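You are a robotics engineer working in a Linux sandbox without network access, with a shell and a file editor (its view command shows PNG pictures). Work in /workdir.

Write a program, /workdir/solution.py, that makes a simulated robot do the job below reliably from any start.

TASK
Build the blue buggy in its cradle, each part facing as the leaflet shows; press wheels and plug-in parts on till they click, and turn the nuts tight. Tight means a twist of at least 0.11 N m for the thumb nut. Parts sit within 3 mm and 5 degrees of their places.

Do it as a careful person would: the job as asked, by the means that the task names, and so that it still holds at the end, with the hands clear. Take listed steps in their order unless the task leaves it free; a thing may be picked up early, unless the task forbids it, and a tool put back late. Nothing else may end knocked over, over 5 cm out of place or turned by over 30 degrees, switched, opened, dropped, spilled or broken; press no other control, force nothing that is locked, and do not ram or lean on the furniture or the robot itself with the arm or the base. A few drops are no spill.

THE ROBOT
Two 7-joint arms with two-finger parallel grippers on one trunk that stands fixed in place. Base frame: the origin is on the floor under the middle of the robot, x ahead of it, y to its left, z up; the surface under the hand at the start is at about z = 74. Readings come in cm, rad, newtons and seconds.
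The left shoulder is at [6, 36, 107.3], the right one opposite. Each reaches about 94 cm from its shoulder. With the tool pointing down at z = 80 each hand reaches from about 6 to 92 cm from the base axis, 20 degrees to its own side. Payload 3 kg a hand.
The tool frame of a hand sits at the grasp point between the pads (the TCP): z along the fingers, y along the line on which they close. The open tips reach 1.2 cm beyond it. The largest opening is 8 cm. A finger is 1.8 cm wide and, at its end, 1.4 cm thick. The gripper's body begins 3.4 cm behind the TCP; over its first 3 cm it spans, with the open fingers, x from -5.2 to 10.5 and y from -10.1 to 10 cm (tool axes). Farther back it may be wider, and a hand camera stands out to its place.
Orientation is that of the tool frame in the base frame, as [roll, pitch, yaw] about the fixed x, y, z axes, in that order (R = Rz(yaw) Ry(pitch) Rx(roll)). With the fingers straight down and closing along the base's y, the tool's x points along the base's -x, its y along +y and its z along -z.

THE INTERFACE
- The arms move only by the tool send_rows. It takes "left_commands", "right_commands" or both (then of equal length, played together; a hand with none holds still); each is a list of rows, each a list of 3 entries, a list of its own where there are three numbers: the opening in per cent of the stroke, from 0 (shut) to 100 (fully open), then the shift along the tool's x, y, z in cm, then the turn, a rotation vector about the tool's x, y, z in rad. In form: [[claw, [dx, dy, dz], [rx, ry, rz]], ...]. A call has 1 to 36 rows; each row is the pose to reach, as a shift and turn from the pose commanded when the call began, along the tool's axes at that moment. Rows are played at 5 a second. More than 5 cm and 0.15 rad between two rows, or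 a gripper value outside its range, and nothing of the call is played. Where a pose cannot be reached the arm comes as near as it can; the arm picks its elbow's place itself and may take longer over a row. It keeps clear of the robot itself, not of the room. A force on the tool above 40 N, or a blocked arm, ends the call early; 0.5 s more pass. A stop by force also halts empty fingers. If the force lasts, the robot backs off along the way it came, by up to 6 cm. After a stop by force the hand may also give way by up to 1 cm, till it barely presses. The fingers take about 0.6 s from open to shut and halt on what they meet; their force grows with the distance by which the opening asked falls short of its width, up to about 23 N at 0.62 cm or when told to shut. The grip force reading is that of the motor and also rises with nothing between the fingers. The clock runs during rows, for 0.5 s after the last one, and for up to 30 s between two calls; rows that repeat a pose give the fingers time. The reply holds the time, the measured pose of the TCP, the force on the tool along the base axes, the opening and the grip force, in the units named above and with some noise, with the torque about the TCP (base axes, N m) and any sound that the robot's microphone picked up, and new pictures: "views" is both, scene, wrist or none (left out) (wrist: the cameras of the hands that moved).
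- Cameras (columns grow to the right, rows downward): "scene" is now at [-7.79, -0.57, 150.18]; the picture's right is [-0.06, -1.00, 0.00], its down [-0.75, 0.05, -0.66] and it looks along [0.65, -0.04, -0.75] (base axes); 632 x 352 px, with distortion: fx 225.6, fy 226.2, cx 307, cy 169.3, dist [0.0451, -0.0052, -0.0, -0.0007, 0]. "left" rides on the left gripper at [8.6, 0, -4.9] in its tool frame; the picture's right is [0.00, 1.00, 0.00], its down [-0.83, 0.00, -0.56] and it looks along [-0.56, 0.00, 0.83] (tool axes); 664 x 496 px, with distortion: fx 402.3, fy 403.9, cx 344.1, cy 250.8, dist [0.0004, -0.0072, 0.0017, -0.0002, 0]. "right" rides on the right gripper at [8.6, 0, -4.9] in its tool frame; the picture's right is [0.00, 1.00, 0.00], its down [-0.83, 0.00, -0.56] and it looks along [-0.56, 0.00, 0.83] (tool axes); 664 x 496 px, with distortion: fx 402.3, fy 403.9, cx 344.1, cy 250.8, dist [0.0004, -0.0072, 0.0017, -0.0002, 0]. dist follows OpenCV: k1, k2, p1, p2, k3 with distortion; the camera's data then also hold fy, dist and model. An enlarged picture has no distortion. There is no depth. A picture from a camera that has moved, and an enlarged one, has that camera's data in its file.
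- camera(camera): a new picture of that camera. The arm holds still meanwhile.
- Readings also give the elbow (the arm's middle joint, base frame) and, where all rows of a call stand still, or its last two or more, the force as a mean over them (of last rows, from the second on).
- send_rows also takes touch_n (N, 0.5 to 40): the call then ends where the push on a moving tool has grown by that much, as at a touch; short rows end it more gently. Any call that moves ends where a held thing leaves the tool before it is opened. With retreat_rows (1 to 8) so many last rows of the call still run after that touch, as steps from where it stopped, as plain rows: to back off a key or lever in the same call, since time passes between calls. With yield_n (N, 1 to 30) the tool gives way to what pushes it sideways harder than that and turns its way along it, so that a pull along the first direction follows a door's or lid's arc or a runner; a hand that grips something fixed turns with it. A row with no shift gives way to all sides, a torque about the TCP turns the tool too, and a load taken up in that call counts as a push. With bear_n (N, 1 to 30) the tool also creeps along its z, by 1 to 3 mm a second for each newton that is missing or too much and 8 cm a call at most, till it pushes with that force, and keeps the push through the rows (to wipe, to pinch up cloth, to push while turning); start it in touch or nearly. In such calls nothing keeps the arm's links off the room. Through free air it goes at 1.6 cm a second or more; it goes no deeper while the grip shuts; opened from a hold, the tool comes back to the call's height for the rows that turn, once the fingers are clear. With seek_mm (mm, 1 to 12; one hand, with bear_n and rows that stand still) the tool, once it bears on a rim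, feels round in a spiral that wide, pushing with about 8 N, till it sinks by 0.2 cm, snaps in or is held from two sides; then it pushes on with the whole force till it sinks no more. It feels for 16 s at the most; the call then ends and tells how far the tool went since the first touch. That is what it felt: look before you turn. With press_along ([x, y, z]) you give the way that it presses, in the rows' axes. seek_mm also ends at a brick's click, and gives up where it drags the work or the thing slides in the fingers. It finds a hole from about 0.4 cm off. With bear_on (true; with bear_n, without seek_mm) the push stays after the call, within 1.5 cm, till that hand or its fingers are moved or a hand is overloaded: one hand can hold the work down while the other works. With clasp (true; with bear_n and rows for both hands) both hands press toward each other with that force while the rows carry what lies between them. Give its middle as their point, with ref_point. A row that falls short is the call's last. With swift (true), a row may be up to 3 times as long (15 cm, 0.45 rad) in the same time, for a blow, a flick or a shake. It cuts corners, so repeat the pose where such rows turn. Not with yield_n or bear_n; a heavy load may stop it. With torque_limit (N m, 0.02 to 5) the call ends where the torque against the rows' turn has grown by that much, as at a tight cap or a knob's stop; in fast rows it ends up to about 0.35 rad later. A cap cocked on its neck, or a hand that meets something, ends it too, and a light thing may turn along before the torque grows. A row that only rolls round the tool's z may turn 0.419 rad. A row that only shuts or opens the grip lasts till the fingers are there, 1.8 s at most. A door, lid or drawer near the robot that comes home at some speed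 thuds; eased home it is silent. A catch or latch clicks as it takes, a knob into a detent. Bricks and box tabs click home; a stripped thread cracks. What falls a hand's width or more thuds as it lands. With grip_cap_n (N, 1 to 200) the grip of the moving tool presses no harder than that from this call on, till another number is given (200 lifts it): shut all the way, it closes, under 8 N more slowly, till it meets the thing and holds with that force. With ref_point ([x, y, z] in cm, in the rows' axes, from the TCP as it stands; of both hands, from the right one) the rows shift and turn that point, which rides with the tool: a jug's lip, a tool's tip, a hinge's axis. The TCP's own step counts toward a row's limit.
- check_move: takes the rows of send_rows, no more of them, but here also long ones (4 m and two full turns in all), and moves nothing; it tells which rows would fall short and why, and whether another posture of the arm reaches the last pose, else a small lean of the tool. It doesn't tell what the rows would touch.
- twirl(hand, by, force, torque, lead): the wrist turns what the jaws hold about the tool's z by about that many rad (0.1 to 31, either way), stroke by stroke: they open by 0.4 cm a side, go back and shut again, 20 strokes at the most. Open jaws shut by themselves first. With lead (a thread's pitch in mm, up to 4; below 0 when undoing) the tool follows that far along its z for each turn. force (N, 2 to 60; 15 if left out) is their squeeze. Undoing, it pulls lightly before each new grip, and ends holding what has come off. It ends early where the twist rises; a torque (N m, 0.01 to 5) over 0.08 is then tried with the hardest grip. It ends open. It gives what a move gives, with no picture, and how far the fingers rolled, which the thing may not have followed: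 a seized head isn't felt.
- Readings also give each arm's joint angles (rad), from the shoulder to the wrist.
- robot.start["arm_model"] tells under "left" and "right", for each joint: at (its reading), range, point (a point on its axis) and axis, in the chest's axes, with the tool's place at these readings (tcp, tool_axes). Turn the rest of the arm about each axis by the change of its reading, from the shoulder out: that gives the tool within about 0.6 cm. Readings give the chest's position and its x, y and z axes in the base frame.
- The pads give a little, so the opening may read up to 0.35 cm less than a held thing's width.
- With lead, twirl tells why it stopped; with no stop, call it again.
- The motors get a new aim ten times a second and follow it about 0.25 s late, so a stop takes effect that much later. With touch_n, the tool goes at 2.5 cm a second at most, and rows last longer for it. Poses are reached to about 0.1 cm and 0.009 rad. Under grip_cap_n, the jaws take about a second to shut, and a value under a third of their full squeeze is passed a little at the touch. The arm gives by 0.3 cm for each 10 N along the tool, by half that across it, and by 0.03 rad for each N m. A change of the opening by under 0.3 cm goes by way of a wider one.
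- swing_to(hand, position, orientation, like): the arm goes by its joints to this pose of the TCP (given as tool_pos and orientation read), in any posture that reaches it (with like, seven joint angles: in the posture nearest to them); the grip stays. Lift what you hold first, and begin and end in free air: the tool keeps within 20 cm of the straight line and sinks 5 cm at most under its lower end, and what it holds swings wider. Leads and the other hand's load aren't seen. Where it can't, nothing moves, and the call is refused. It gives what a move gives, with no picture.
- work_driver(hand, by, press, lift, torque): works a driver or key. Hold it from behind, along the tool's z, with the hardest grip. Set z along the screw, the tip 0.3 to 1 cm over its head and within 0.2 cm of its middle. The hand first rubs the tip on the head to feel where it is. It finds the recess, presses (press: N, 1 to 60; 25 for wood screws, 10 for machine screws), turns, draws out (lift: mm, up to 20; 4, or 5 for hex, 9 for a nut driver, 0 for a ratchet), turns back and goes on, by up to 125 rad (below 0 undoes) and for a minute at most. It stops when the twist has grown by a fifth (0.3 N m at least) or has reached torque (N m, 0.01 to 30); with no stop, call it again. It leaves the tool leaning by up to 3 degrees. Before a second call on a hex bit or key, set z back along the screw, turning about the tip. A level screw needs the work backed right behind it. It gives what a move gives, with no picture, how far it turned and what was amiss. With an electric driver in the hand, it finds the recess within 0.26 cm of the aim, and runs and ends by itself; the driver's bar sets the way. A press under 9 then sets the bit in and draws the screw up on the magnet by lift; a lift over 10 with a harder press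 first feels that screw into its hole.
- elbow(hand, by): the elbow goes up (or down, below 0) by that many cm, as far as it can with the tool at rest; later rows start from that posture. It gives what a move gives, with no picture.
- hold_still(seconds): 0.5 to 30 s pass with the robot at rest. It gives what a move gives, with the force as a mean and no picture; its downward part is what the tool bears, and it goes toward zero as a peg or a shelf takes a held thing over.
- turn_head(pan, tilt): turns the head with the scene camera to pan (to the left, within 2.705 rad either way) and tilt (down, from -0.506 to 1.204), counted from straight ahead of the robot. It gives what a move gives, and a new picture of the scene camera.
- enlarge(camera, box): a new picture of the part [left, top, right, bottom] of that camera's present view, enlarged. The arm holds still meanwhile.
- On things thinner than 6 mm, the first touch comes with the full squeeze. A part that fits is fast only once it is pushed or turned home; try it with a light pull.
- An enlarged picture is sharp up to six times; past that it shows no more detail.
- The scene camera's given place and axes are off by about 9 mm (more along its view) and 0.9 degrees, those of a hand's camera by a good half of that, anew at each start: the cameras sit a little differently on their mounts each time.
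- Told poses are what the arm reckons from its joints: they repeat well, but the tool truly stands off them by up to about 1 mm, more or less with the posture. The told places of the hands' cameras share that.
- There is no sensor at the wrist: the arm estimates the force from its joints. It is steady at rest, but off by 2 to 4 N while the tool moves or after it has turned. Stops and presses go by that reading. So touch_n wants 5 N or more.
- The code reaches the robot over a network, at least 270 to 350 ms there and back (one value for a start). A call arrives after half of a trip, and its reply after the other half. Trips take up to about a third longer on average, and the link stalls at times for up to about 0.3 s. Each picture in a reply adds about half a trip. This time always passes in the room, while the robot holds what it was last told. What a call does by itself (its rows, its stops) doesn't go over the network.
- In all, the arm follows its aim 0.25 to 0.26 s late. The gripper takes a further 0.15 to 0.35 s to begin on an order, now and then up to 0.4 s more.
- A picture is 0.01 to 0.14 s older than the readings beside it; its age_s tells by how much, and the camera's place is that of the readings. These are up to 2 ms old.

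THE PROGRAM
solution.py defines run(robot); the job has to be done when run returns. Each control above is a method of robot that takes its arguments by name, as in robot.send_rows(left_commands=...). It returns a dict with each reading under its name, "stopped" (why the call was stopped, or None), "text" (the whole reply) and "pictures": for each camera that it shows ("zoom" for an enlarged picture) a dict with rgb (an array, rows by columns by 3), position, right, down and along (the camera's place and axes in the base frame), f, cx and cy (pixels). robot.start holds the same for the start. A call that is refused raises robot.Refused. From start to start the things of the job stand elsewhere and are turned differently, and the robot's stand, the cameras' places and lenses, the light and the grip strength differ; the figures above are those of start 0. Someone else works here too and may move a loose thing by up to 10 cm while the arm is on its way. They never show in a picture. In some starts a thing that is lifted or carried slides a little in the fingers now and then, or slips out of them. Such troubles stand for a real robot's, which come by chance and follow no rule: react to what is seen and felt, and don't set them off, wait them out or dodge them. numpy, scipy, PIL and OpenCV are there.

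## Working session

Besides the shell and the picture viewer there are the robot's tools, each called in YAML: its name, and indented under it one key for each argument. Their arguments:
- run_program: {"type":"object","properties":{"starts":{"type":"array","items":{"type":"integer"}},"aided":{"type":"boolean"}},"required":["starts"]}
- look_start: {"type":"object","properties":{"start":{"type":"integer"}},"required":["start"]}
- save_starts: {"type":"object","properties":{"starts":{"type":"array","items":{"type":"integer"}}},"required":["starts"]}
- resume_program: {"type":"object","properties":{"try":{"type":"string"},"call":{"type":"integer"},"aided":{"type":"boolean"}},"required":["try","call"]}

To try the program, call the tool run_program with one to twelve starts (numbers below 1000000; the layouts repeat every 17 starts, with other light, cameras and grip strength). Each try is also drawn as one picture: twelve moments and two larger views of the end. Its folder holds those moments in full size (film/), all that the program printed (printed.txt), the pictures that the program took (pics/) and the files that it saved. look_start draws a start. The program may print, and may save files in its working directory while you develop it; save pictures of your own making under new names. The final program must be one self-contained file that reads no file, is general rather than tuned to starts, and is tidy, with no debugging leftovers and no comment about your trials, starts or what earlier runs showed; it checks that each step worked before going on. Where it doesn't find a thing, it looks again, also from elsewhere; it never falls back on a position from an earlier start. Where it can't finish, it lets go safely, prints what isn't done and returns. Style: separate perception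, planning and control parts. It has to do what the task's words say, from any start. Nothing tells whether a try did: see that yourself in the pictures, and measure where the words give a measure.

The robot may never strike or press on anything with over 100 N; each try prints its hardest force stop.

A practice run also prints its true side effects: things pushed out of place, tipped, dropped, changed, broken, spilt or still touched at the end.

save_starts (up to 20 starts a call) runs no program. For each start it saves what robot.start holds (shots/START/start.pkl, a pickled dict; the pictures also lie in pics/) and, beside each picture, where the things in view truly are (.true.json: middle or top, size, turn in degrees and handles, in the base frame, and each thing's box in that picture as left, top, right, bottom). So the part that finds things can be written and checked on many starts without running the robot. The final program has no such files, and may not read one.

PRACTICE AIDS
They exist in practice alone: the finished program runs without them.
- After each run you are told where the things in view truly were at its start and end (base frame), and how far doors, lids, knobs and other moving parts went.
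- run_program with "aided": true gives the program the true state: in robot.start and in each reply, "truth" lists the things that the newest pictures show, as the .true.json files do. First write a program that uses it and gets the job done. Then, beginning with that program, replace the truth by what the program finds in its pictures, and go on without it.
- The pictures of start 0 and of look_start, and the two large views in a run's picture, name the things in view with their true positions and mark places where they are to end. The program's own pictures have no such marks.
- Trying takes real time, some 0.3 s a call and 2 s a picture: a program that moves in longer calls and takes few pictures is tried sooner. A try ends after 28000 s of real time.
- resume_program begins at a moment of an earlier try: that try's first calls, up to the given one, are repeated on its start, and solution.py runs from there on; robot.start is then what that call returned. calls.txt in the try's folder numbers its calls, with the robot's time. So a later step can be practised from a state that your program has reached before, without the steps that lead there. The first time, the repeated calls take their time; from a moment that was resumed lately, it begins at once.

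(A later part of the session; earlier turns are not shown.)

run_program:
  starts: [0,2,3,4,5,6,8,9,10,11,12,14]
  aided: true

```text
start 0: the program ran to its end; ended at 47 s after 26 calls; force stops 0; side effects: none; picture: runs/006_start0/film.png
truly, at the start (base frame, cm): drive motor middle [51.6, 14.4, 76.9], turned 5.0 degrees; drive motor middle [51.6, -12.3, 76.9], turned 175.0 degrees; buggy battery middle [45.0, 6.1, 77.4], turned 163.0 degrees; deck spacer middle [62.5, 34.9, 77.7], turned 143.0 degrees; deck spacer middle [68.9, -6.2, 77.7], turned 107.0 degrees; deck spacer middle [41.5, 28.0, 75.9], turned 170.0 degrees; deck spacer middle [44.4, 25.8, 77.7], turned -173.0 degrees; upper deck middle [65.0, -14.0, 77.4], turned -90.0 degrees; drive wheel middle [78.9, 33.1, 74.7], turned 90.0 degrees; drive wheel middle [60.5, -35.0, 75.3], turned -146.0 degrees; thumb nut middle [53.4, 19.8, 76.4], turned 65.0 degrees; thumb nut middle [59.0, 33.5, 76.4], turned 174.0 degrees; thumb nut middle [58.1, 24.1, 76.4], turned -110.0 degrees; thumb nut middle [45.7, 17.4, 76.4], turned -11.0 degrees; computer board middle [46.3, -4.5, 76.8], turned 160.0 degrees; driver board middle [45.8, -22.9, 76.9], turned 83.0 degrees
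truly, at the end (base frame, cm): drive motor middle [51.6, 14.4, 76.9], turned 5.0 degrees; drive motor middle [51.6, -12.3, 76.9], turned 175.0 degrees; buggy battery middle [45.0, 6.1, 77.4], turned 163.0 degrees; deck spacer middle [62.5, 34.9, 77.7], turned 143.0 degrees; deck spacer middle [68.9, -6.2, 77.7], turned 107.0 degrees; deck spacer middle [41.5, 28.0, 75.9], turned 170.0 degrees; deck spacer middle [44.4, 25.8, 77.7], turned -173.0 degrees; upper deck middle [65.0, -14.0, 77.4], turned -90.0 degrees; drive wheel middle [78.9, 33.1, 74.7], turned 90.0 degrees; drive wheel middle [60.5, -35.0, 75.3], turned -146.0 degrees; thumb nut middle [53.4, 19.8, 76.4], turned 65.0 degrees; thumb nut middle [59.0, 33.5, 76.4], turned 174.0 degrees; thumb nut middle [58.1, 24.1, 76.4], turned -110.0 degrees; thumb nut middle [45.7, 17.4, 76.4], turned -11.0 degrees; computer board middle [46.3, -4.5, 76.8], turned 160.0 degrees; driver board middle [45.8, -22.9, 76.9], turned 83.0 degrees
[57.   2.4 77. ] 5931 60

start 2: the program ran to its end; ended at 45 s after 26 calls; force stops 0; side effects: none; picture: runs/006_start2/film.png
truly, at the start (base frame, cm): drive motor middle [36.6, 19.4, 76.9], turned 5.0 degrees; drive motor middle [36.6, -7.3, 76.9], turned 175.0 degrees; buggy battery middle [65.3, 35.1, 75.6], turned 116.0 degrees; deck spacer middle [52.4, 33.8, 77.7], turned -56.0 degrees; deck spacer middle [38.2, 23.3, 77.7], turned -70.0 degrees; deck spacer middle [53.1, 13.4, 77.7], turned 69.0 degrees; deck spacer middle [39.0, 26.5, 77.7], turned 101.0 degrees; upper deck middle [50.0, -9.0, 77.4], turned -90.0 degrees; drive wheel middle [30.7, 12.7, 76.5], turned 106.0 degrees; drive wheel middle [30.7, 0.8, 76.5], turned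 -144.0 degrees; thumb nut middle [32.5, 25.6, 76.4], turned -137.0 degrees; thumb nut middle [35.9, 42.5, 74.6], turned 141.0 degrees; thumb nut middle [56.0, 43.9, 74.6], turned -43.0 degrees; thumb nut middle [24.9, 30.3, 74.6], turned -66.0 degrees; computer board middle [50.4, -19.8, 76.8], turned 16.0 degrees; driver board middle [55.1, -29.7, 75.6], turned -174.0 degrees
truly, at the end (base frame, cm): drive motor middle [36.6, 19.4, 76.9], turned 5.0 degrees; drive motor middle [36.6, -7.3, 76.9], turned 175.0 degrees; buggy battery middle [65.3, 35.1, 75.6], turned 116.0 degrees; deck spacer middle [52.4, 33.8, 77.7], turned -56.0 degrees; deck spacer middle [38.2, 23.3, 77.7], turned -70.0 degrees; deck spacer middle [53.1, 13.4, 77.7], turned 69.0 degrees; deck spacer middle [39.0, 26.5, 77.7], turned 101.0 degrees; upper deck middle [50.0, -9.0, 77.4], turned -90.0 degrees; drive wheel middle [30.7, 12.7, 76.5], turned 106.0 degrees; drive wheel middle [30.7, 0.8, 76.5], turned -144.0 degrees; thumb nut middle [32.5, 25.6, 76.4], turned -137.0 degrees; thumb nut middle [35.9, 42.5, 74.6], turned 141.0 degrees; thumb nut middle [56.0, 43.9, 74.6], turned -43.0 degrees; thumb nut middle [24.9, 30.3, 74.6], turned -66.0 degrees; computer board middle [50.4, -19.8, 76.8], turned 16.0 degrees; driver board middle [55.1, -29.7, 75.6], turned -174.0 degrees
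[41.5  3.5 77. ] 5890 72

start 3: the program ran to its end; ended at 45 s after 26 calls; force stops 0; side effects: none; picture: runs/006_start3/film.png
truly, at the start (base frame, cm): drive motor middle [36.6, 9.4, 76.9], turned 5.0 degrees; drive motor middle [36.6, -17.3, 76.9], turned 175.0 degrees; buggy battery middle [56.0, 16.5, 77.4], turned -141.0 degrees; deck spacer middle [27.3, 17.9, 75.9], turned -33.0 degrees; deck spacer middle [62.3, 20.9, 75.9], turned -125.0 degrees; deck spacer middle [54.8, 32.0, 75.9], turned 144.0 degrees; deck spacer middle [58.4, -9.7, 77.7], turned -27.0 degrees; upper deck middle [38.3, -37.1, 77.4], turned -178.0 degrees; drive wheel middle [40.3, 31.1, 75.6], turned 70.0 degrees; drive wheel middle [48.7, -15.9, 76.5], turned -123.0 degrees; thumb nut middle [48.3, 16.5, 76.4], turned -29.0 degrees; thumb nut middle [32.5, 31.8, 74.6], turned 74.0 degrees; thumb nut middle [47.5, 20.8, 76.4], turned -164.0 degrees; thumb nut middle [65.7, 25.1, 74.6], turned -150.0 degrees; computer board middle [43.7, -23.7, 76.8], turned -82.0 degrees; driver board middle [62.5, -33.5, 75.1], turned -174.0 degrees
truly, at the end (base frame, cm): drive motor middle [36.6, 9.4, 76.9], turned 5.0 degrees; drive motor middle [36.6, -17.3, 76.9], turned 175.0 degrees; buggy battery middle [56.0, 16.5, 77.4], turned -141.0 degrees; deck spacer middle [27.3, 17.9, 75.9], turned -33.0 degrees; deck spacer middle [62.3, 20.9, 75.9], turned -125.0 degrees; deck spacer middle [54.8, 32.0, 75.9], turned 144.0 degrees; deck spacer middle [58.4, -9.7, 77.7], turned -27.0 degrees; upper deck middle [38.3, -37.1, 77.4], turned -178.0 degrees; drive wheel middle [40.3, 31.1, 75.6], turned 70.0 degrees; drive wheel middle [48.7, -15.9, 76.5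], turned -123.0 degrees; thumb nut middle [48.3, 16.5, 76.4], turned -29.0 degrees; thumb nut middle [32.5, 31.8, 74.6], turned 74.0 degrees; thumb nut middle [47.5, 20.8, 76.4], turned -164.0 degrees; thumb nut middle [65.7, 25.1, 74.6], turned -150.0 degrees; computer board middle [43.7, -23.7, 76.8], turned -82.0 degrees; driver board middle [62.5, -33.5, 75.1], turned -174.0 degrees
[44.1 -4.  77. ] 5933 57

start 4: the program ran to its end; ended at 46 s after 26 calls; force stops 0; side effects: none; picture: runs/006_start4/film.png
truly, at the start (base frame, cm): drive motor middle [36.6, 14.4, 76.9], turned 5.0 degrees; drive motor middle [36.6, -12.3, 76.9], turned 175.0 degrees; buggy battery middle [65.5, 32.6, 75.6], turned 99.0 degrees; deck spacer middle [44.2, 19.3, 77.7], turned 180.0 degrees; deck spacer middle [56.9, 9.1, 77.7], turned 113.0 degrees; deck spacer middle [51.9, 1.0, 77.7], turned 10.0 degrees; deck spacer middle [39.4, 38.1, 75.9], turned 117.0 degrees; upper deck middle [50.0, -14.0, 77.4], turned -90.0 degrees; drive wheel middle [52.0, 41.4, 74.7], turned -126.0 degrees; drive wheel middle [28.1, -27.7, 76.5], turned 160.0 degrees; thumb nut middle [28.7, 33.8, 76.4], turned -4.0 degrees; thumb nut middle [51.1, 32.7, 76.4], turned 48.0 degrees; thumb nut middle [28.3, 30.2, 76.4], turned -18.0 degrees; thumb nut middle [60.9, 39.5, 74.6], turned 161.0 degrees; computer board middle [48.4, -33.9, 76.5], turned 29.0 degrees; driver board middle [31.5, -5.9, 76.9], turned 70.0 degrees
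truly, at the end (base frame, cm): drive motor middle [36.6, 14.4, 76.9], turned 5.0 degrees; drive motor middle [36.6, -12.3, 76.9], turned 175.0 degrees; buggy battery middle [65.5, 32.6, 75.6], turned 99.0 degrees; deck spacer middle [44.2, 19.3, 77.7], turned 180.0 degrees; deck spacer middle [56.9, 9.1, 77.7], turned 113.0 degrees; deck spacer middle [51.9, 1.0, 77.7], turned 10.0 degrees; deck spacer middle [39.4, 38.1, 75.9], turned 117.0 degrees; upper deck middle [50.0, -14.0, 77.4], turned -90.0 degrees; drive wheel middle [52.0, 41.4, 74.7], turned -126.0 degrees; drive wheel middle [28.1, -27.7, 76.5], turned 160.0 degrees; thumb nut middle [28.7, 33.8, 76.4], turned -4.0 degrees; thumb nut middle [51.1, 32.7, 76.4], turned 48.0 degrees; thumb nut middle [28.3, 30.2, 76.4], turned -18.0 degrees; thumb nut middle [60.9, 39.5, 74.6], turned 161.0 degrees; computer board middle [48.4, -33.9, 76.5], turned 29.0 degrees; driver board middle [31.5, -5.9, 76.9], turned 70.0 degrees
[41.2  1.6 77. ] 5887 74

start 5: the program ran to its end; ended at 46 s after 26 calls; force stops 0; side effects: none; picture: runs/006_start5/film.png
truly, at the start (base frame, cm): drive motor middle [36.6, 19.4, 76.9], turned 5.0 degrees; drive motor middle [36.6, -7.3, 76.9], turned 175.0 degrees; buggy battery middle [47.2, 17.6, 77.4], turned 25.0 degrees; deck spacer middle [31.6, 6.0, 77.7], turned 165.0 degrees; deck spacer middle [48.6, 25.7, 77.7], turned 148.0 degrees; deck spacer middle [50.4, 38.7, 77.7], turned 82.0 degrees; deck spacer middle [56.8, 13.6, 77.7], turned 6.0 degrees; upper deck middle [51.2, -7.4, 77.4], turned 94.0 degrees; drive wheel middle [33.2, 42.2, 75.3], turned -179.0 degrees; drive wheel middle [29.2, -23.7, 76.5], turned -174.0 degrees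; thumb nut middle [29.3, 29.6, 76.4], turned -1.0 degrees; thumb nut middle [41.1, 34.4, 76.4], turned 160.0 degrees; thumb nut middle [47.1, 46.8, 74.6], turned 148.0 degrees; thumb nut middle [26.4, 11.7, 74.6], turned 157.0 degrees; computer board middle [42.6, -23.2, 76.8], turned 10.0 degrees; driver board middle [56.3, 7.5, 76.9], turned 130.0 degrees
truly, at the end (base frame, cm): drive motor middle [36.6, 19.4, 76.9], turned 5.0 degrees; drive motor middle [36.6, -7.3, 76.9], turned 175.0 degrees; buggy battery middle [47.2, 17.6, 77.4], turned 25.0 degrees; deck spacer middle [31.6, 6.0, 77.7], turned 165.0 degrees; deck spacer middle [48.6, 25.7, 77.7], turned 148.0 degrees; deck spacer middle [50.4, 38.7, 77.7], turned 82.0 degrees; deck spacer middle [56.8, 13.6, 77.7], turned 6.0 degrees; upper deck middle [51.2, -7.4, 77.4], turned 94.0 degrees; drive wheel middle [33.2, 42.2, 75.3], turned -179.0 degrees; drive wheel middle [29.2, -23.7, 76.5], turned -174.0 degrees; thumb nut middle [29.3, 29.6, 76.4], turned -1.0 degrees; thumb nut middle [41.1, 34.4, 76.4], turned 160.0 degrees; thumb nut middle [47.1, 46.8, 74.6], turned 148.0 degrees; thumb nut middle [26.4, 11.7, 74.6], turned 157.0 degrees; computer board middle [42.6, -23.2, 76.8], turned 10.0 degrees; driver board middle [56.3, 7.5, 76.9], turned 130.0 degrees
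[42.1  6.  77. ] 5928 62

start 6: the program ran to its end; ended at 45 s after 26 calls; force stops 0; side effects: none; picture: runs/006_start6/film.png
truly, at the start (base frame, cm): drive motor middle [41.6, 19.4, 76.9], turned 5.0 degrees; drive motor middle [41.6, -7.3, 76.9], turned 175.0 degrees; buggy battery middle [55.0, 18.5, 77.4], turned -90.0 degrees; deck spacer middle [59.9, 8.1, 77.7], turned 111.0 degrees; deck spacer middle [32.0, 6.5, 75.9], turned 127.0 degrees; deck spacer middle [47.1, 42.0, 75.9], turned 124.0 degrees; deck spacer middle [34.1, 29.9, 77.7], turned 153.0 degrees; upper deck middle [55.0, -9.0, 77.4], turned -90.0 degrees; drive wheel middle [54.2, 41.6, 75.4], turned 25.0 degrees; drive wheel middle [40.5, -15.0, 76.5], turned -90.0 degrees; thumb nut middle [51.4, 25.2, 76.4], turned 167.0 degrees; thumb nut middle [70.5, 31.4, 74.6], turned -32.0 degrees; thumb nut middle [33.8, 35.5, 76.4], turned 156.0 degrees; thumb nut middle [33.4, 23.9, 76.4], turned 167.0 degrees; computer board middle [55.8, -29.9, 76.0], turned 44.0 degrees; driver board middle [33.7, -10.8, 76.9], turned -11.0 degrees
truly, at the end (base frame, cm): drive motor middle [41.6, 19.4, 76.9], turned 5.0 degrees; drive motor middle [41.6, -7.3, 76.9], turned 175.0 degrees; buggy battery middle [55.0, 18.5, 77.4], turned -90.0 degrees; deck spacer middle [59.9, 8.1, 77.7], turned 111.0 degrees; deck spacer middle [32.0, 6.5, 75.9], turned 127.0 degrees; deck spacer middle [47.1, 42.0, 75.9], turned 124.0 degrees; deck spacer middle [34.1, 29.9, 77.7], turned 153.0 degrees; upper deck middle [55.0, -9.0, 77.4], turned -90.0 degrees; drive wheel middle [54.2, 41.6, 75.4], turned 25.0 degrees; drive wheel middle [40.5, -15.0, 76.5], turned -90.0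 degrees; thumb nut middle [51.4, 25.2, 76.4], turned 167.0 degrees; thumb nut middle [70.5, 31.4, 74.6], turned -32.0 degrees; thumb nut middle [33.8, 35.5, 76.4], turned 156.0 degrees; thumb nut middle [33.4, 23.9, 76.4], turned 167.0 degrees; computer board middle [55.8, -29.9, 76.0], turned 44.0 degrees; driver board middle [33.7, -10.8, 76.9], turned -11.0 degrees
[46.7  7.3 77. ] 5890 73

start 8: the program ran to its end; ended at 45 s after 26 calls; force stops 0; side effects: none; picture: runs/006_start8/film.png
truly, at the start (base frame, cm): drive motor middle [41.6, 9.4, 76.9], turned 5.0 degrees; drive motor middle [41.6, -17.3, 76.9], turned 175.0 degrees; buggy battery middle [37.2, -12.3, 77.4], turned 93.0 degrees; deck spacer middle [32.2, 29.0, 75.9], turned -49.0 degrees; deck spacer middle [50.0, 27.9, 77.7], turned 26.0 degrees; deck spacer middle [69.1, 24.1, 75.9], turned 127.0 degrees; deck spacer middle [57.3, 12.2, 77.7], turned 107.0 degrees; upper deck middle [55.0, -19.0, 77.4], turned -90.0 degrees; drive wheel middle [39.2, 32.1, 75.3], turned 122.0 degrees; drive wheel middle [35.2, -1.7, 76.5], turned 147.0 degrees; thumb nut middle [52.5, 33.3, 74.6], turned -31.0 degrees; thumb nut middle [62.2, -1.2, 76.4], turned -174.0 degrees; thumb nut middle [31.6, 6.7, 74.9], turned 90.0 degrees; thumb nut middle [31.5, 14.8, 74.9], turned -96.0 degrees; computer board middle [40.9, -24.5, 76.8], turned 125.0 degrees; driver board middle [41.7, -42.5, 75.1], turned 45.0 degrees
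truly, at the end (base frame, cm): drive motor middle [41.6, 9.4, 76.9], turned 5.0 degrees; drive motor middle [41.6, -17.3, 76.9], turned 175.0 degrees; buggy battery middle [37.2, -12.3, 77.4], turned 93.0 degrees; deck spacer middle [32.2, 29.0, 75.9], turned -49.0 degrees; deck spacer middle [50.0, 27.9, 77.7], turned 26.0 degrees; deck spacer middle [69.1, 24.1, 75.9], turned 127.0 degrees; deck spacer middle [57.3, 12.2, 77.7], turned 107.0 degrees; upper deck middle [55.0, -19.0, 77.4], turned -90.0 degrees; drive wheel middle [39.2, 32.1, 75.3], turned 122.0 degrees; drive wheel middle [35.2, -1.7, 76.5], turned 147.0 degrees; thumb nut middle [52.5, 33.3, 74.6], turned -31.0 degrees; thumb nut middle [62.2, -1.2, 76.4], turned -174.0 degrees; thumb nut middle [31.6, 6.7, 74.9], turned 90.0 degrees; thumb nut middle [31.5, 14.8, 74.9], turned -96.0 degrees; computer board middle [40.9, -24.5, 76.8], turned 125.0 degrees; driver board middle [41.7, -42.5, 75.1], turned 45.0 degrees
[51. -5. 77.] 5882 74

start 9: the program ran to its end; ended at 50 s after 26 calls; force stops 0; side effects: none; picture: runs/006_start9/film.png
truly, at the start (base frame, cm): drive motor middle [51.6, 24.4, 76.9], turned 5.0 degrees; drive motor middle [51.6, -2.3, 76.9], turned 175.0 degrees; buggy battery middle [59.8, 37.1, 77.4], turned -50.0 degrees; deck spacer middle [48.8, 15.6, 77.7], turned 148.0 degrees; deck spacer middle [62.3, 47.0, 74.6], turned -180.0 degrees; deck spacer middle [49.5, 28.0, 77.7], turned 111.0 degrees; deck spacer middle [64.8, 29.0, 77.7], turned -42.0 degrees; upper deck middle [64.8, -9.3, 77.4], turned -26.0 degrees; drive wheel middle [57.0, 48.4, 74.7], turned -83.0 degrees; drive wheel middle [45.4, -13.2, 76.5], turned -148.0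 degrees; thumb nut middle [80.2, 35.9, 74.6], turned 131.0 degrees; thumb nut middle [49.2, 33.2, 76.4], turned -145.0 degrees; thumb nut middle [65.9, 44.4, 76.4], turned -109.0 degrees; thumb nut middle [69.0, 8.5, 76.4], turned 34.0 degrees; computer board middle [58.0, -28.0, 75.0], turned 152.0 degrees; driver board middle [44.2, 2.0, 76.9], turned -27.0 degrees
truly, at the end (base frame, cm): drive motor middle [51.6, 24.4, 76.9], turned 5.0 degrees; drive motor middle [51.6, -2.3, 76.9], turned 175.0 degrees; buggy battery middle [59.8, 37.1, 77.4], turned -50.0 degrees; deck spacer middle [48.8, 15.6, 77.7], turned 148.0 degrees; deck spacer middle [62.3, 47.0, 74.6], turned -180.0 degrees; deck spacer middle [49.5, 28.0, 77.7], turned 111.0 degrees; deck spacer middle [64.8, 29.0, 77.7], turned -42.0 degrees; upper deck middle [64.8, -9.3, 77.4], turned -26.0 degrees; drive wheel middle [57.0, 48.4, 74.7], turned -83.0 degrees; drive wheel middle [45.4, -13.2, 76.5], turned -148.0 degrees; thumb nut middle [80.2, 35.9, 74.6], turned 131.0 degrees; thumb nut middle [49.2, 33.2, 76.4], turned -145.0 degrees; thumb nut middle [65.9, 44.4, 76.4], turned -109.0 degrees; computer board middle [58.0, -28.0, 75.0], turned 152.0 degrees; driver board middle [44.2, 2.0, 76.9], turned -27.0 degrees; range finder middle [78.2, -15.6, 74.8], turned 147.0 degrees
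[56.9  9.6 77. ] 5856 76

start 10: the program ran to its end; ended at 49 s after 26 calls; force stops 0; side effects: none; picture: runs/006_start10/film.png
truly, at the start (base frame, cm): drive motor middle [46.6, 24.4, 76.9], turned 5.0 degrees; drive motor middle [46.6, -2.4, 76.9], turned 175.0 degrees; buggy battery middle [58.1, 49.4, 75.2], turned 114.0 degrees; deck spacer middle [36.4, 19.4, 75.9], turned -169.0 degrees; deck spacer middle [36.1, 30.9, 74.6], turned 95.0 degrees; deck spacer middle [46.1, 37.4, 77.7], turned -14.0 degrees; deck spacer middle [56.4, 32.1, 77.7], turned -161.0 degrees; upper deck middle [64.8, -10.7, 77.4], turned 177.0 degrees; drive wheel middle [61.3, 25.1, 76.5], turned 94.0 degrees; drive wheel middle [36.8, 4.3, 75.5], turned 162.0 degrees; thumb nut middle [65.6, 15.6, 76.4], turned 48.0 degrees; thumb nut middle [48.6, 42.2, 76.4], turned 113.0 degrees; thumb nut middle [64.4, 48.6, 74.6], turned -111.0 degrees; thumb nut middle [39.7, 38.9, 76.4], turned -152.0 degrees; computer board middle [66.3, 6.2, 76.8], turned 103.0 degrees; driver board middle [59.4, -26.3, 75.1], turned -49.0 degrees
truly, at the end (base frame, cm): drive motor middle [46.6, 24.4, 76.9], turned 5.0 degrees; drive motor middle [46.6, -2.4, 76.9], turned 175.0 degrees; buggy battery middle [58.1, 49.4, 75.2], turned 114.0 degrees; deck spacer middle [36.4, 19.4, 75.9], turned -169.0 degrees; deck spacer middle [36.1, 30.9, 74.6], turned 95.0 degrees; deck spacer middle [46.1, 37.4, 77.7], turned -14.0 degrees; deck spacer middle [56.4, 32.1, 77.7], turned -161.0 degrees; upper deck middle [64.8, -10.7, 77.4], turned 177.0 degrees; drive wheel middle [61.3, 25.1, 76.5], turned 94.0 degrees; drive wheel middle [36.8, 4.3, 75.5], turned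 162.0 degrees; thumb nut middle [65.6, 15.6, 76.4], turned 48.0 degrees; thumb nut middle [48.6, 42.2, 76.4], turned 113.0 degrees; thumb nut middle [64.4, 48.6, 74.6], turned -111.0 degrees; thumb nut middle [39.7, 38.9, 76.4], turned -152.0 degrees; computer board middle [66.3, 6.2, 76.8], turned 103.0 degrees; driver board middle [59.4, -26.3, 75.1], turned -49.0 degrees
[54.7 11.3 77. ] 5857 74

start 11: the program ran to its end; ended at 46 s after 26 calls; force stops 0; side effects: none; picture: runs/006_start11/film.png
truly, at the start (base frame, cm): drive motor middle [36.6, 14.4, 76.9], turned 5.0 degrees; drive motor middle [36.6, -12.3, 76.9], turned 175.0 degrees; buggy battery middle [57.2, 31.5, 77.4], turned 38.0 degrees; deck spacer middle [63.1, 39.2, 75.9], turned 174.0 degrees; deck spacer middle [57.6, -4.5, 77.7], turned -136.0 degrees; deck spacer middle [57.3, 11.6, 77.7], turned 3.0 degrees; deck spacer middle [54.0, 19.1, 77.7], turned 127.0 degrees; upper deck middle [50.0, -14.0, 77.4], turned -90.0 degrees; drive wheel middle [30.1, 4.3, 76.5], turned 84.0 degrees; drive wheel middle [27.0, -16.7, 75.6], turned 43.0 degrees; thumb nut middle [29.3, 25.1, 76.4], turned -79.0 degrees; thumb nut middle [48.3, 29.2, 76.4], turned -168.0 degrees; thumb nut middle [63.7, 33.3, 74.6], turned -156.0 degrees; thumb nut middle [54.9, 39.9, 74.6], turned -7.0 degrees; computer board middle [36.1, -36.6, 75.0], turned 7.0 degrees; driver board middle [32.0, -3.5, 76.9], turned 179.0 degrees
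truly, at the end (base frame, cm): drive motor middle [36.6, 14.4, 76.9], turned 5.0 degrees; drive motor middle [36.6, -12.3, 76.9], turned 175.0 degrees; buggy battery middle [57.2, 31.5, 77.4], turned 38.0 degrees; deck spacer middle [63.1, 39.2, 75.9], turned 174.0 degrees; deck spacer middle [57.6, -4.5, 77.7], turned -136.0 degrees; deck spacer middle [57.3, 11.6, 77.7], turned 3.0 degrees; deck spacer middle [54.0, 19.1, 77.7], turned 127.0 degrees; upper deck middle [50.0, -14.0, 77.4], turned -90.0 degrees; drive wheel middle [30.1, 4.3, 76.5], turned 84.0 degrees; drive wheel middle [27.0, -16.7, 75.6], turned 43.0 degrees; thumb nut middle [29.3, 25.1, 76.4], turned -79.0 degrees; thumb nut middle [48.3, 29.2, 76.4], turned -168.0 degrees; thumb nut middle [63.7, 33.3, 74.6], turned -156.0 degrees; thumb nut middle [54.9, 39.9, 74.6], turned -7.0 degrees; computer board middle [36.1, -36.6, 75.0], turned 7.0 degrees; driver board middle [32.0, -3.5, 76.9], turned 179.0 degrees
[42.5  1.2 77. ] 5853 71

start 12: the program ran to its end; ended at 47 s after 26 calls; force stops 0; side effects: none; picture: runs/006_start12/film.png
truly, at the start (base frame, cm): drive motor middle [46.6, 9.4, 76.9], turned 5.0 degrees; drive motor middle [46.6, -17.3, 76.9], turned 175.0 degrees; buggy battery middle [70.4, 35.0, 75.6], turned -165.0 degrees; deck spacer middle [38.6, 23.3, 77.7], turned -162.0 degrees; deck spacer middle [36.0, 8.1, 75.9], turned 147.0 degrees; deck spacer middle [38.6, 13.8, 77.7], turned -76.0 degrees; deck spacer middle [64.6, -9.2, 77.7], turned 18.0 degrees; upper deck middle [60.0, -19.0, 77.4], turned -90.0 degrees; drive wheel middle [46.4, 34.3, 74.7], turned -40.0 degrees; drive wheel middle [65.6, -39.8, 75.4], turned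 -108.0 degrees; thumb nut middle [51.7, 27.7, 76.4], turned -65.0 degrees; thumb nut middle [59.2, 33.7, 74.6], turned -64.0 degrees; thumb nut middle [40.5, -1.6, 76.4], turned -15.0 degrees; thumb nut middle [66.0, -5.8, 76.4], turned 100.0 degrees; computer board middle [40.7, -39.4, 76.3], turned -42.0 degrees; driver board middle [60.1, -28.7, 76.9], turned -70.0 degrees
truly, at the end (base frame, cm): drive motor middle [46.6, 9.4, 76.9], turned 5.0 degrees; drive motor middle [46.6, -17.3, 76.9], turned 175.0 degrees; buggy battery middle [70.4, 35.0, 75.6], turned -165.0 degrees; deck spacer middle [38.6, 23.3, 77.7], turned -162.0 degrees; deck spacer middle [36.0, 8.1, 75.9], turned 147.0 degrees; deck spacer middle [38.6, 13.8, 77.7], turned -76.0 degrees; deck spacer middle [64.6, -9.2, 77.7], turned 18.0 degrees; upper deck middle [60.0, -19.0, 77.4], turned -90.0 degrees; drive wheel middle [46.4, 34.3, 74.7], turned -40.0 degrees; drive wheel middle [65.6, -39.8, 75.4], turned -108.0 degrees; thumb nut middle [51.7, 27.7, 76.4], turned -65.0 degrees; thumb nut middle [59.2, 33.7, 74.6], turned -64.0 degrees; thumb nut middle [40.5, -1.6, 76.4], turned -15.0 degrees; thumb nut middle [66.0, -5.8, 76.4], turned 100.0 degrees; computer board middle [40.7, -39.4, 76.3], turned -42.0 degrees; driver board middle [60.1, -28.7, 76.9], turned -70.0 degrees
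[50.3 -4.1 77. ] 5937 58

start 14: the program ran to its end; ended at 47 s after 26 calls; force stops 0; side effects: none; picture: runs/006_start14/film.png
truly, at the start (base frame, cm): drive motor middle [36.6, 19.4, 76.9], turned 5.0 degrees; drive motor middle [36.6, -7.3, 76.9], turned 175.0 degrees; buggy battery middle [29.8, 5.9, 77.4], turned 1.0 degrees; deck spacer middle [44.8, 14.3, 77.7], turned -97.0 degrees; deck spacer middle [52.7, -2.2, 77.7], turned -81.0 degrees; deck spacer middle [50.4, 28.6, 77.7], turned 21.0 degrees; deck spacer middle [27.3, 33.5, 75.9], turned 92.0 degrees; upper deck middle [50.0, -9.0, 77.4], turned -90.0 degrees; drive wheel middle [49.7, 43.4, 74.7], turned 159.0 degrees; drive wheel middle [26.9, -22.3, 75.6], turned 116.0 degrees; thumb nut middle [54.4, 11.2, 76.4], turned 128.0 degrees; thumb nut middle [33.1, 14.4, 76.4], turned 126.0 degrees; thumb nut middle [34.1, 29.7, 76.4], turned 28.0 degrees; thumb nut middle [35.4, 39.9, 76.4], turned 48.0 degrees; computer board middle [58.6, -23.7, 76.8], turned -135.0 degrees; driver board middle [42.1, -30.6, 75.3], turned 168.0 degrees
truly, at the end (base frame, cm): drive motor middle [36.6, 19.4, 76.9], turned 5.0 degrees; drive motor middle [36.6, -7.3, 76.9], turned 175.0 degrees; buggy battery middle [29.8, 5.9, 77.4], turned 1.0 degrees; deck spacer middle [44.8, 14.3, 77.7], turned -97.0 degrees; deck spacer middle [52.7, -2.2, 77.7], turned -81.0 degrees; deck spacer middle [50.4, 28.6, 77.7], turned 21.0 degrees; deck spacer middle [27.3, 33.5, 75.9], turned 92.0 degrees; upper deck middle [50.0, -9.0, 77.4], turned -90.0 degrees; drive wheel middle [49.7, 43.4, 74.7], turned 159.0 degrees; drive wheel middle [26.9, -22.3, 75.6], turned 116.0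 degrees; thumb nut middle [54.4, 11.2, 76.4], turned 128.0 degrees; thumb nut middle [33.1, 14.4, 76.4], turned 126.0 degrees; thumb nut middle [34.1, 29.7, 76.4], turned 28.0 degrees; thumb nut middle [35.4, 39.9, 76.4], turned 48.0 degrees; computer board middle [58.6, -23.7, 76.8], turned -135.0 degrees; driver board middle [42.1, -30.6, 75.3], turned 168.0 degrees
[42.6  6.4 77. ] 5857 71
```

run_program:
  starts: [15,16]
  aided: true

```text
start 15: the program ran to its end; ended at 47 s after 26 calls; force stops 0; side effects: none; picture: runs/007_start15/film.png
truly, at the start (base frame, cm): drive motor middle [41.6, 14.4, 76.9], turned 5.0 degrees; drive motor middle [41.6, -12.3, 76.9], turned 175.0 degrees; buggy battery middle [47.6, 34.5, 77.4], turned 98.0 degrees; deck spacer middle [30.7, 12.6, 75.9], turned 92.0 degrees; deck spacer middle [53.5, 38.8, 75.9], turned 61.0 degrees; deck spacer middle [62.1, 18.9, 77.7], turned 3.0 degrees; deck spacer middle [31.9, 8.7, 75.9], turned -175.0 degrees; upper deck middle [56.1, -14.2, 77.4], turned -90.0 degrees; drive wheel middle [46.1, 22.0, 76.5], turned 130.0 degrees; drive wheel middle [33.9, -32.3, 76.5], turned 75.0 degrees; thumb nut middle [63.3, 10.7, 76.4], turned -128.0 degrees; thumb nut middle [70.8, 35.3, 74.6], turned 34.0 degrees; thumb nut middle [47.6, 13.3, 76.4], turned 73.0 degrees; thumb nut middle [41.1, 8.6, 76.4], turned -1.0 degrees; computer board middle [63.4, -30.3, 76.8], turned 70.0 degrees; driver board middle [47.3, -26.0, 76.9], turned 149.0 degrees
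truly, at the end (base frame, cm): drive motor middle [41.6, 14.4, 76.9], turned 5.0 degrees; drive motor middle [41.6, -12.3, 76.9], turned 175.0 degrees; buggy battery middle [47.6, 34.5, 77.4], turned 98.0 degrees; deck spacer middle [30.7, 12.6, 75.9], turned 92.0 degrees; deck spacer middle [53.5, 38.8, 75.9], turned 61.0 degrees; deck spacer middle [62.1, 18.9, 77.7], turned 3.0 degrees; deck spacer middle [31.9, 8.7, 75.9], turned -175.0 degrees; upper deck middle [56.1, -14.2, 77.4], turned -90.0 degrees; drive wheel middle [46.1, 22.0, 76.5], turned 130.0 degrees; drive wheel middle [33.9, -32.3, 76.5], turned 75.0 degrees; thumb nut middle [63.3, 10.7, 76.4], turned -128.0 degrees; thumb nut middle [70.8, 35.3, 74.6], turned 34.0 degrees; thumb nut middle [47.6, 13.3, 76.4], turned 73.0 degrees; thumb nut middle [41.1, 8.6, 76.4], turned -1.0 degrees; computer board middle [63.4, -30.3, 76.8], turned 70.0 degrees; driver board middle [47.3, -26.0, 76.9], turned 149.0 degrees
[49.3  1.  77. ] 6027 47

start 16: the program ran to its end; ended at 44 s after 26 calls; force stops 0; side effects: none; picture: runs/007_start16/film.png
truly, at the start (base frame, cm): drive motor middle [41.6, 19.4, 76.9], turned 5.0 degrees; drive motor middle [41.6, -7.4, 76.9], turned 175.0 degrees; buggy battery middle [34.2, 5.5, 77.4], turned -49.0 degrees; deck spacer middle [34.1, 28.9, 77.7], turned 140.0 degrees; deck spacer middle [45.7, 33.9, 77.7], turned -90.0 degrees; deck spacer middle [31.2, 36.8, 74.6], turned -134.0 degrees; deck spacer middle [32.0, 20.4, 75.9], turned -10.0 degrees; upper deck middle [55.0, -9.0, 77.4], turned -90.0 degrees; drive wheel middle [36.8, 44.1, 74.7], turned 40.0 degrees; drive wheel middle [31.5, -16.2, 75.5], turned -66.0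 degrees; thumb nut middle [69.1, 36.5, 74.6], turned -20.0 degrees; thumb nut middle [55.7, 15.5, 76.4], turned 52.0 degrees; thumb nut middle [69.5, 41.3, 74.6], turned 126.0 degrees; thumb nut middle [61.9, 43.6, 74.6], turned -41.0 degrees; computer board middle [51.5, -29.3, 75.9], turned -83.0 degrees; driver board middle [59.1, 9.0, 76.9], turned -177.0 degrees
truly, at the end (base frame, cm): drive motor middle [41.6, 19.4, 76.9], turned 5.0 degrees; drive motor middle [41.6, -7.4, 76.9], turned 175.0 degrees; buggy battery middle [34.2, 5.5, 77.4], turned -49.0 degrees; deck spacer middle [34.1, 28.9, 77.7], turned 140.0 degrees; deck spacer middle [45.7, 33.9, 77.7], turned -90.0 degrees; deck spacer middle [31.2, 36.8, 74.6], turned -134.0 degrees; deck spacer middle [32.0, 20.4, 75.9], turned -10.0 degrees; upper deck middle [55.0, -9.0, 77.4], turned -90.0 degrees; drive wheel middle [36.8, 44.1, 74.7], turned 40.0 degrees; drive wheel middle [31.5, -16.2, 75.5], turned -66.0 degrees; thumb nut middle [69.1, 36.5, 74.6], turned -20.0 degrees; thumb nut middle [55.7, 15.5, 76.4], turned 52.0 degrees; thumb nut middle [69.5, 41.3, 74.6], turned 126.0 degrees; thumb nut middle [61.9, 43.6, 74.6], turned -41.0 degrees; computer board middle [51.5, -29.3, 75.9], turned -83.0 degrees; driver board middle [59.1, 9.0, 76.9], turned -177.0 degrees
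[50.1  6.1 77. ] 6026 43
```

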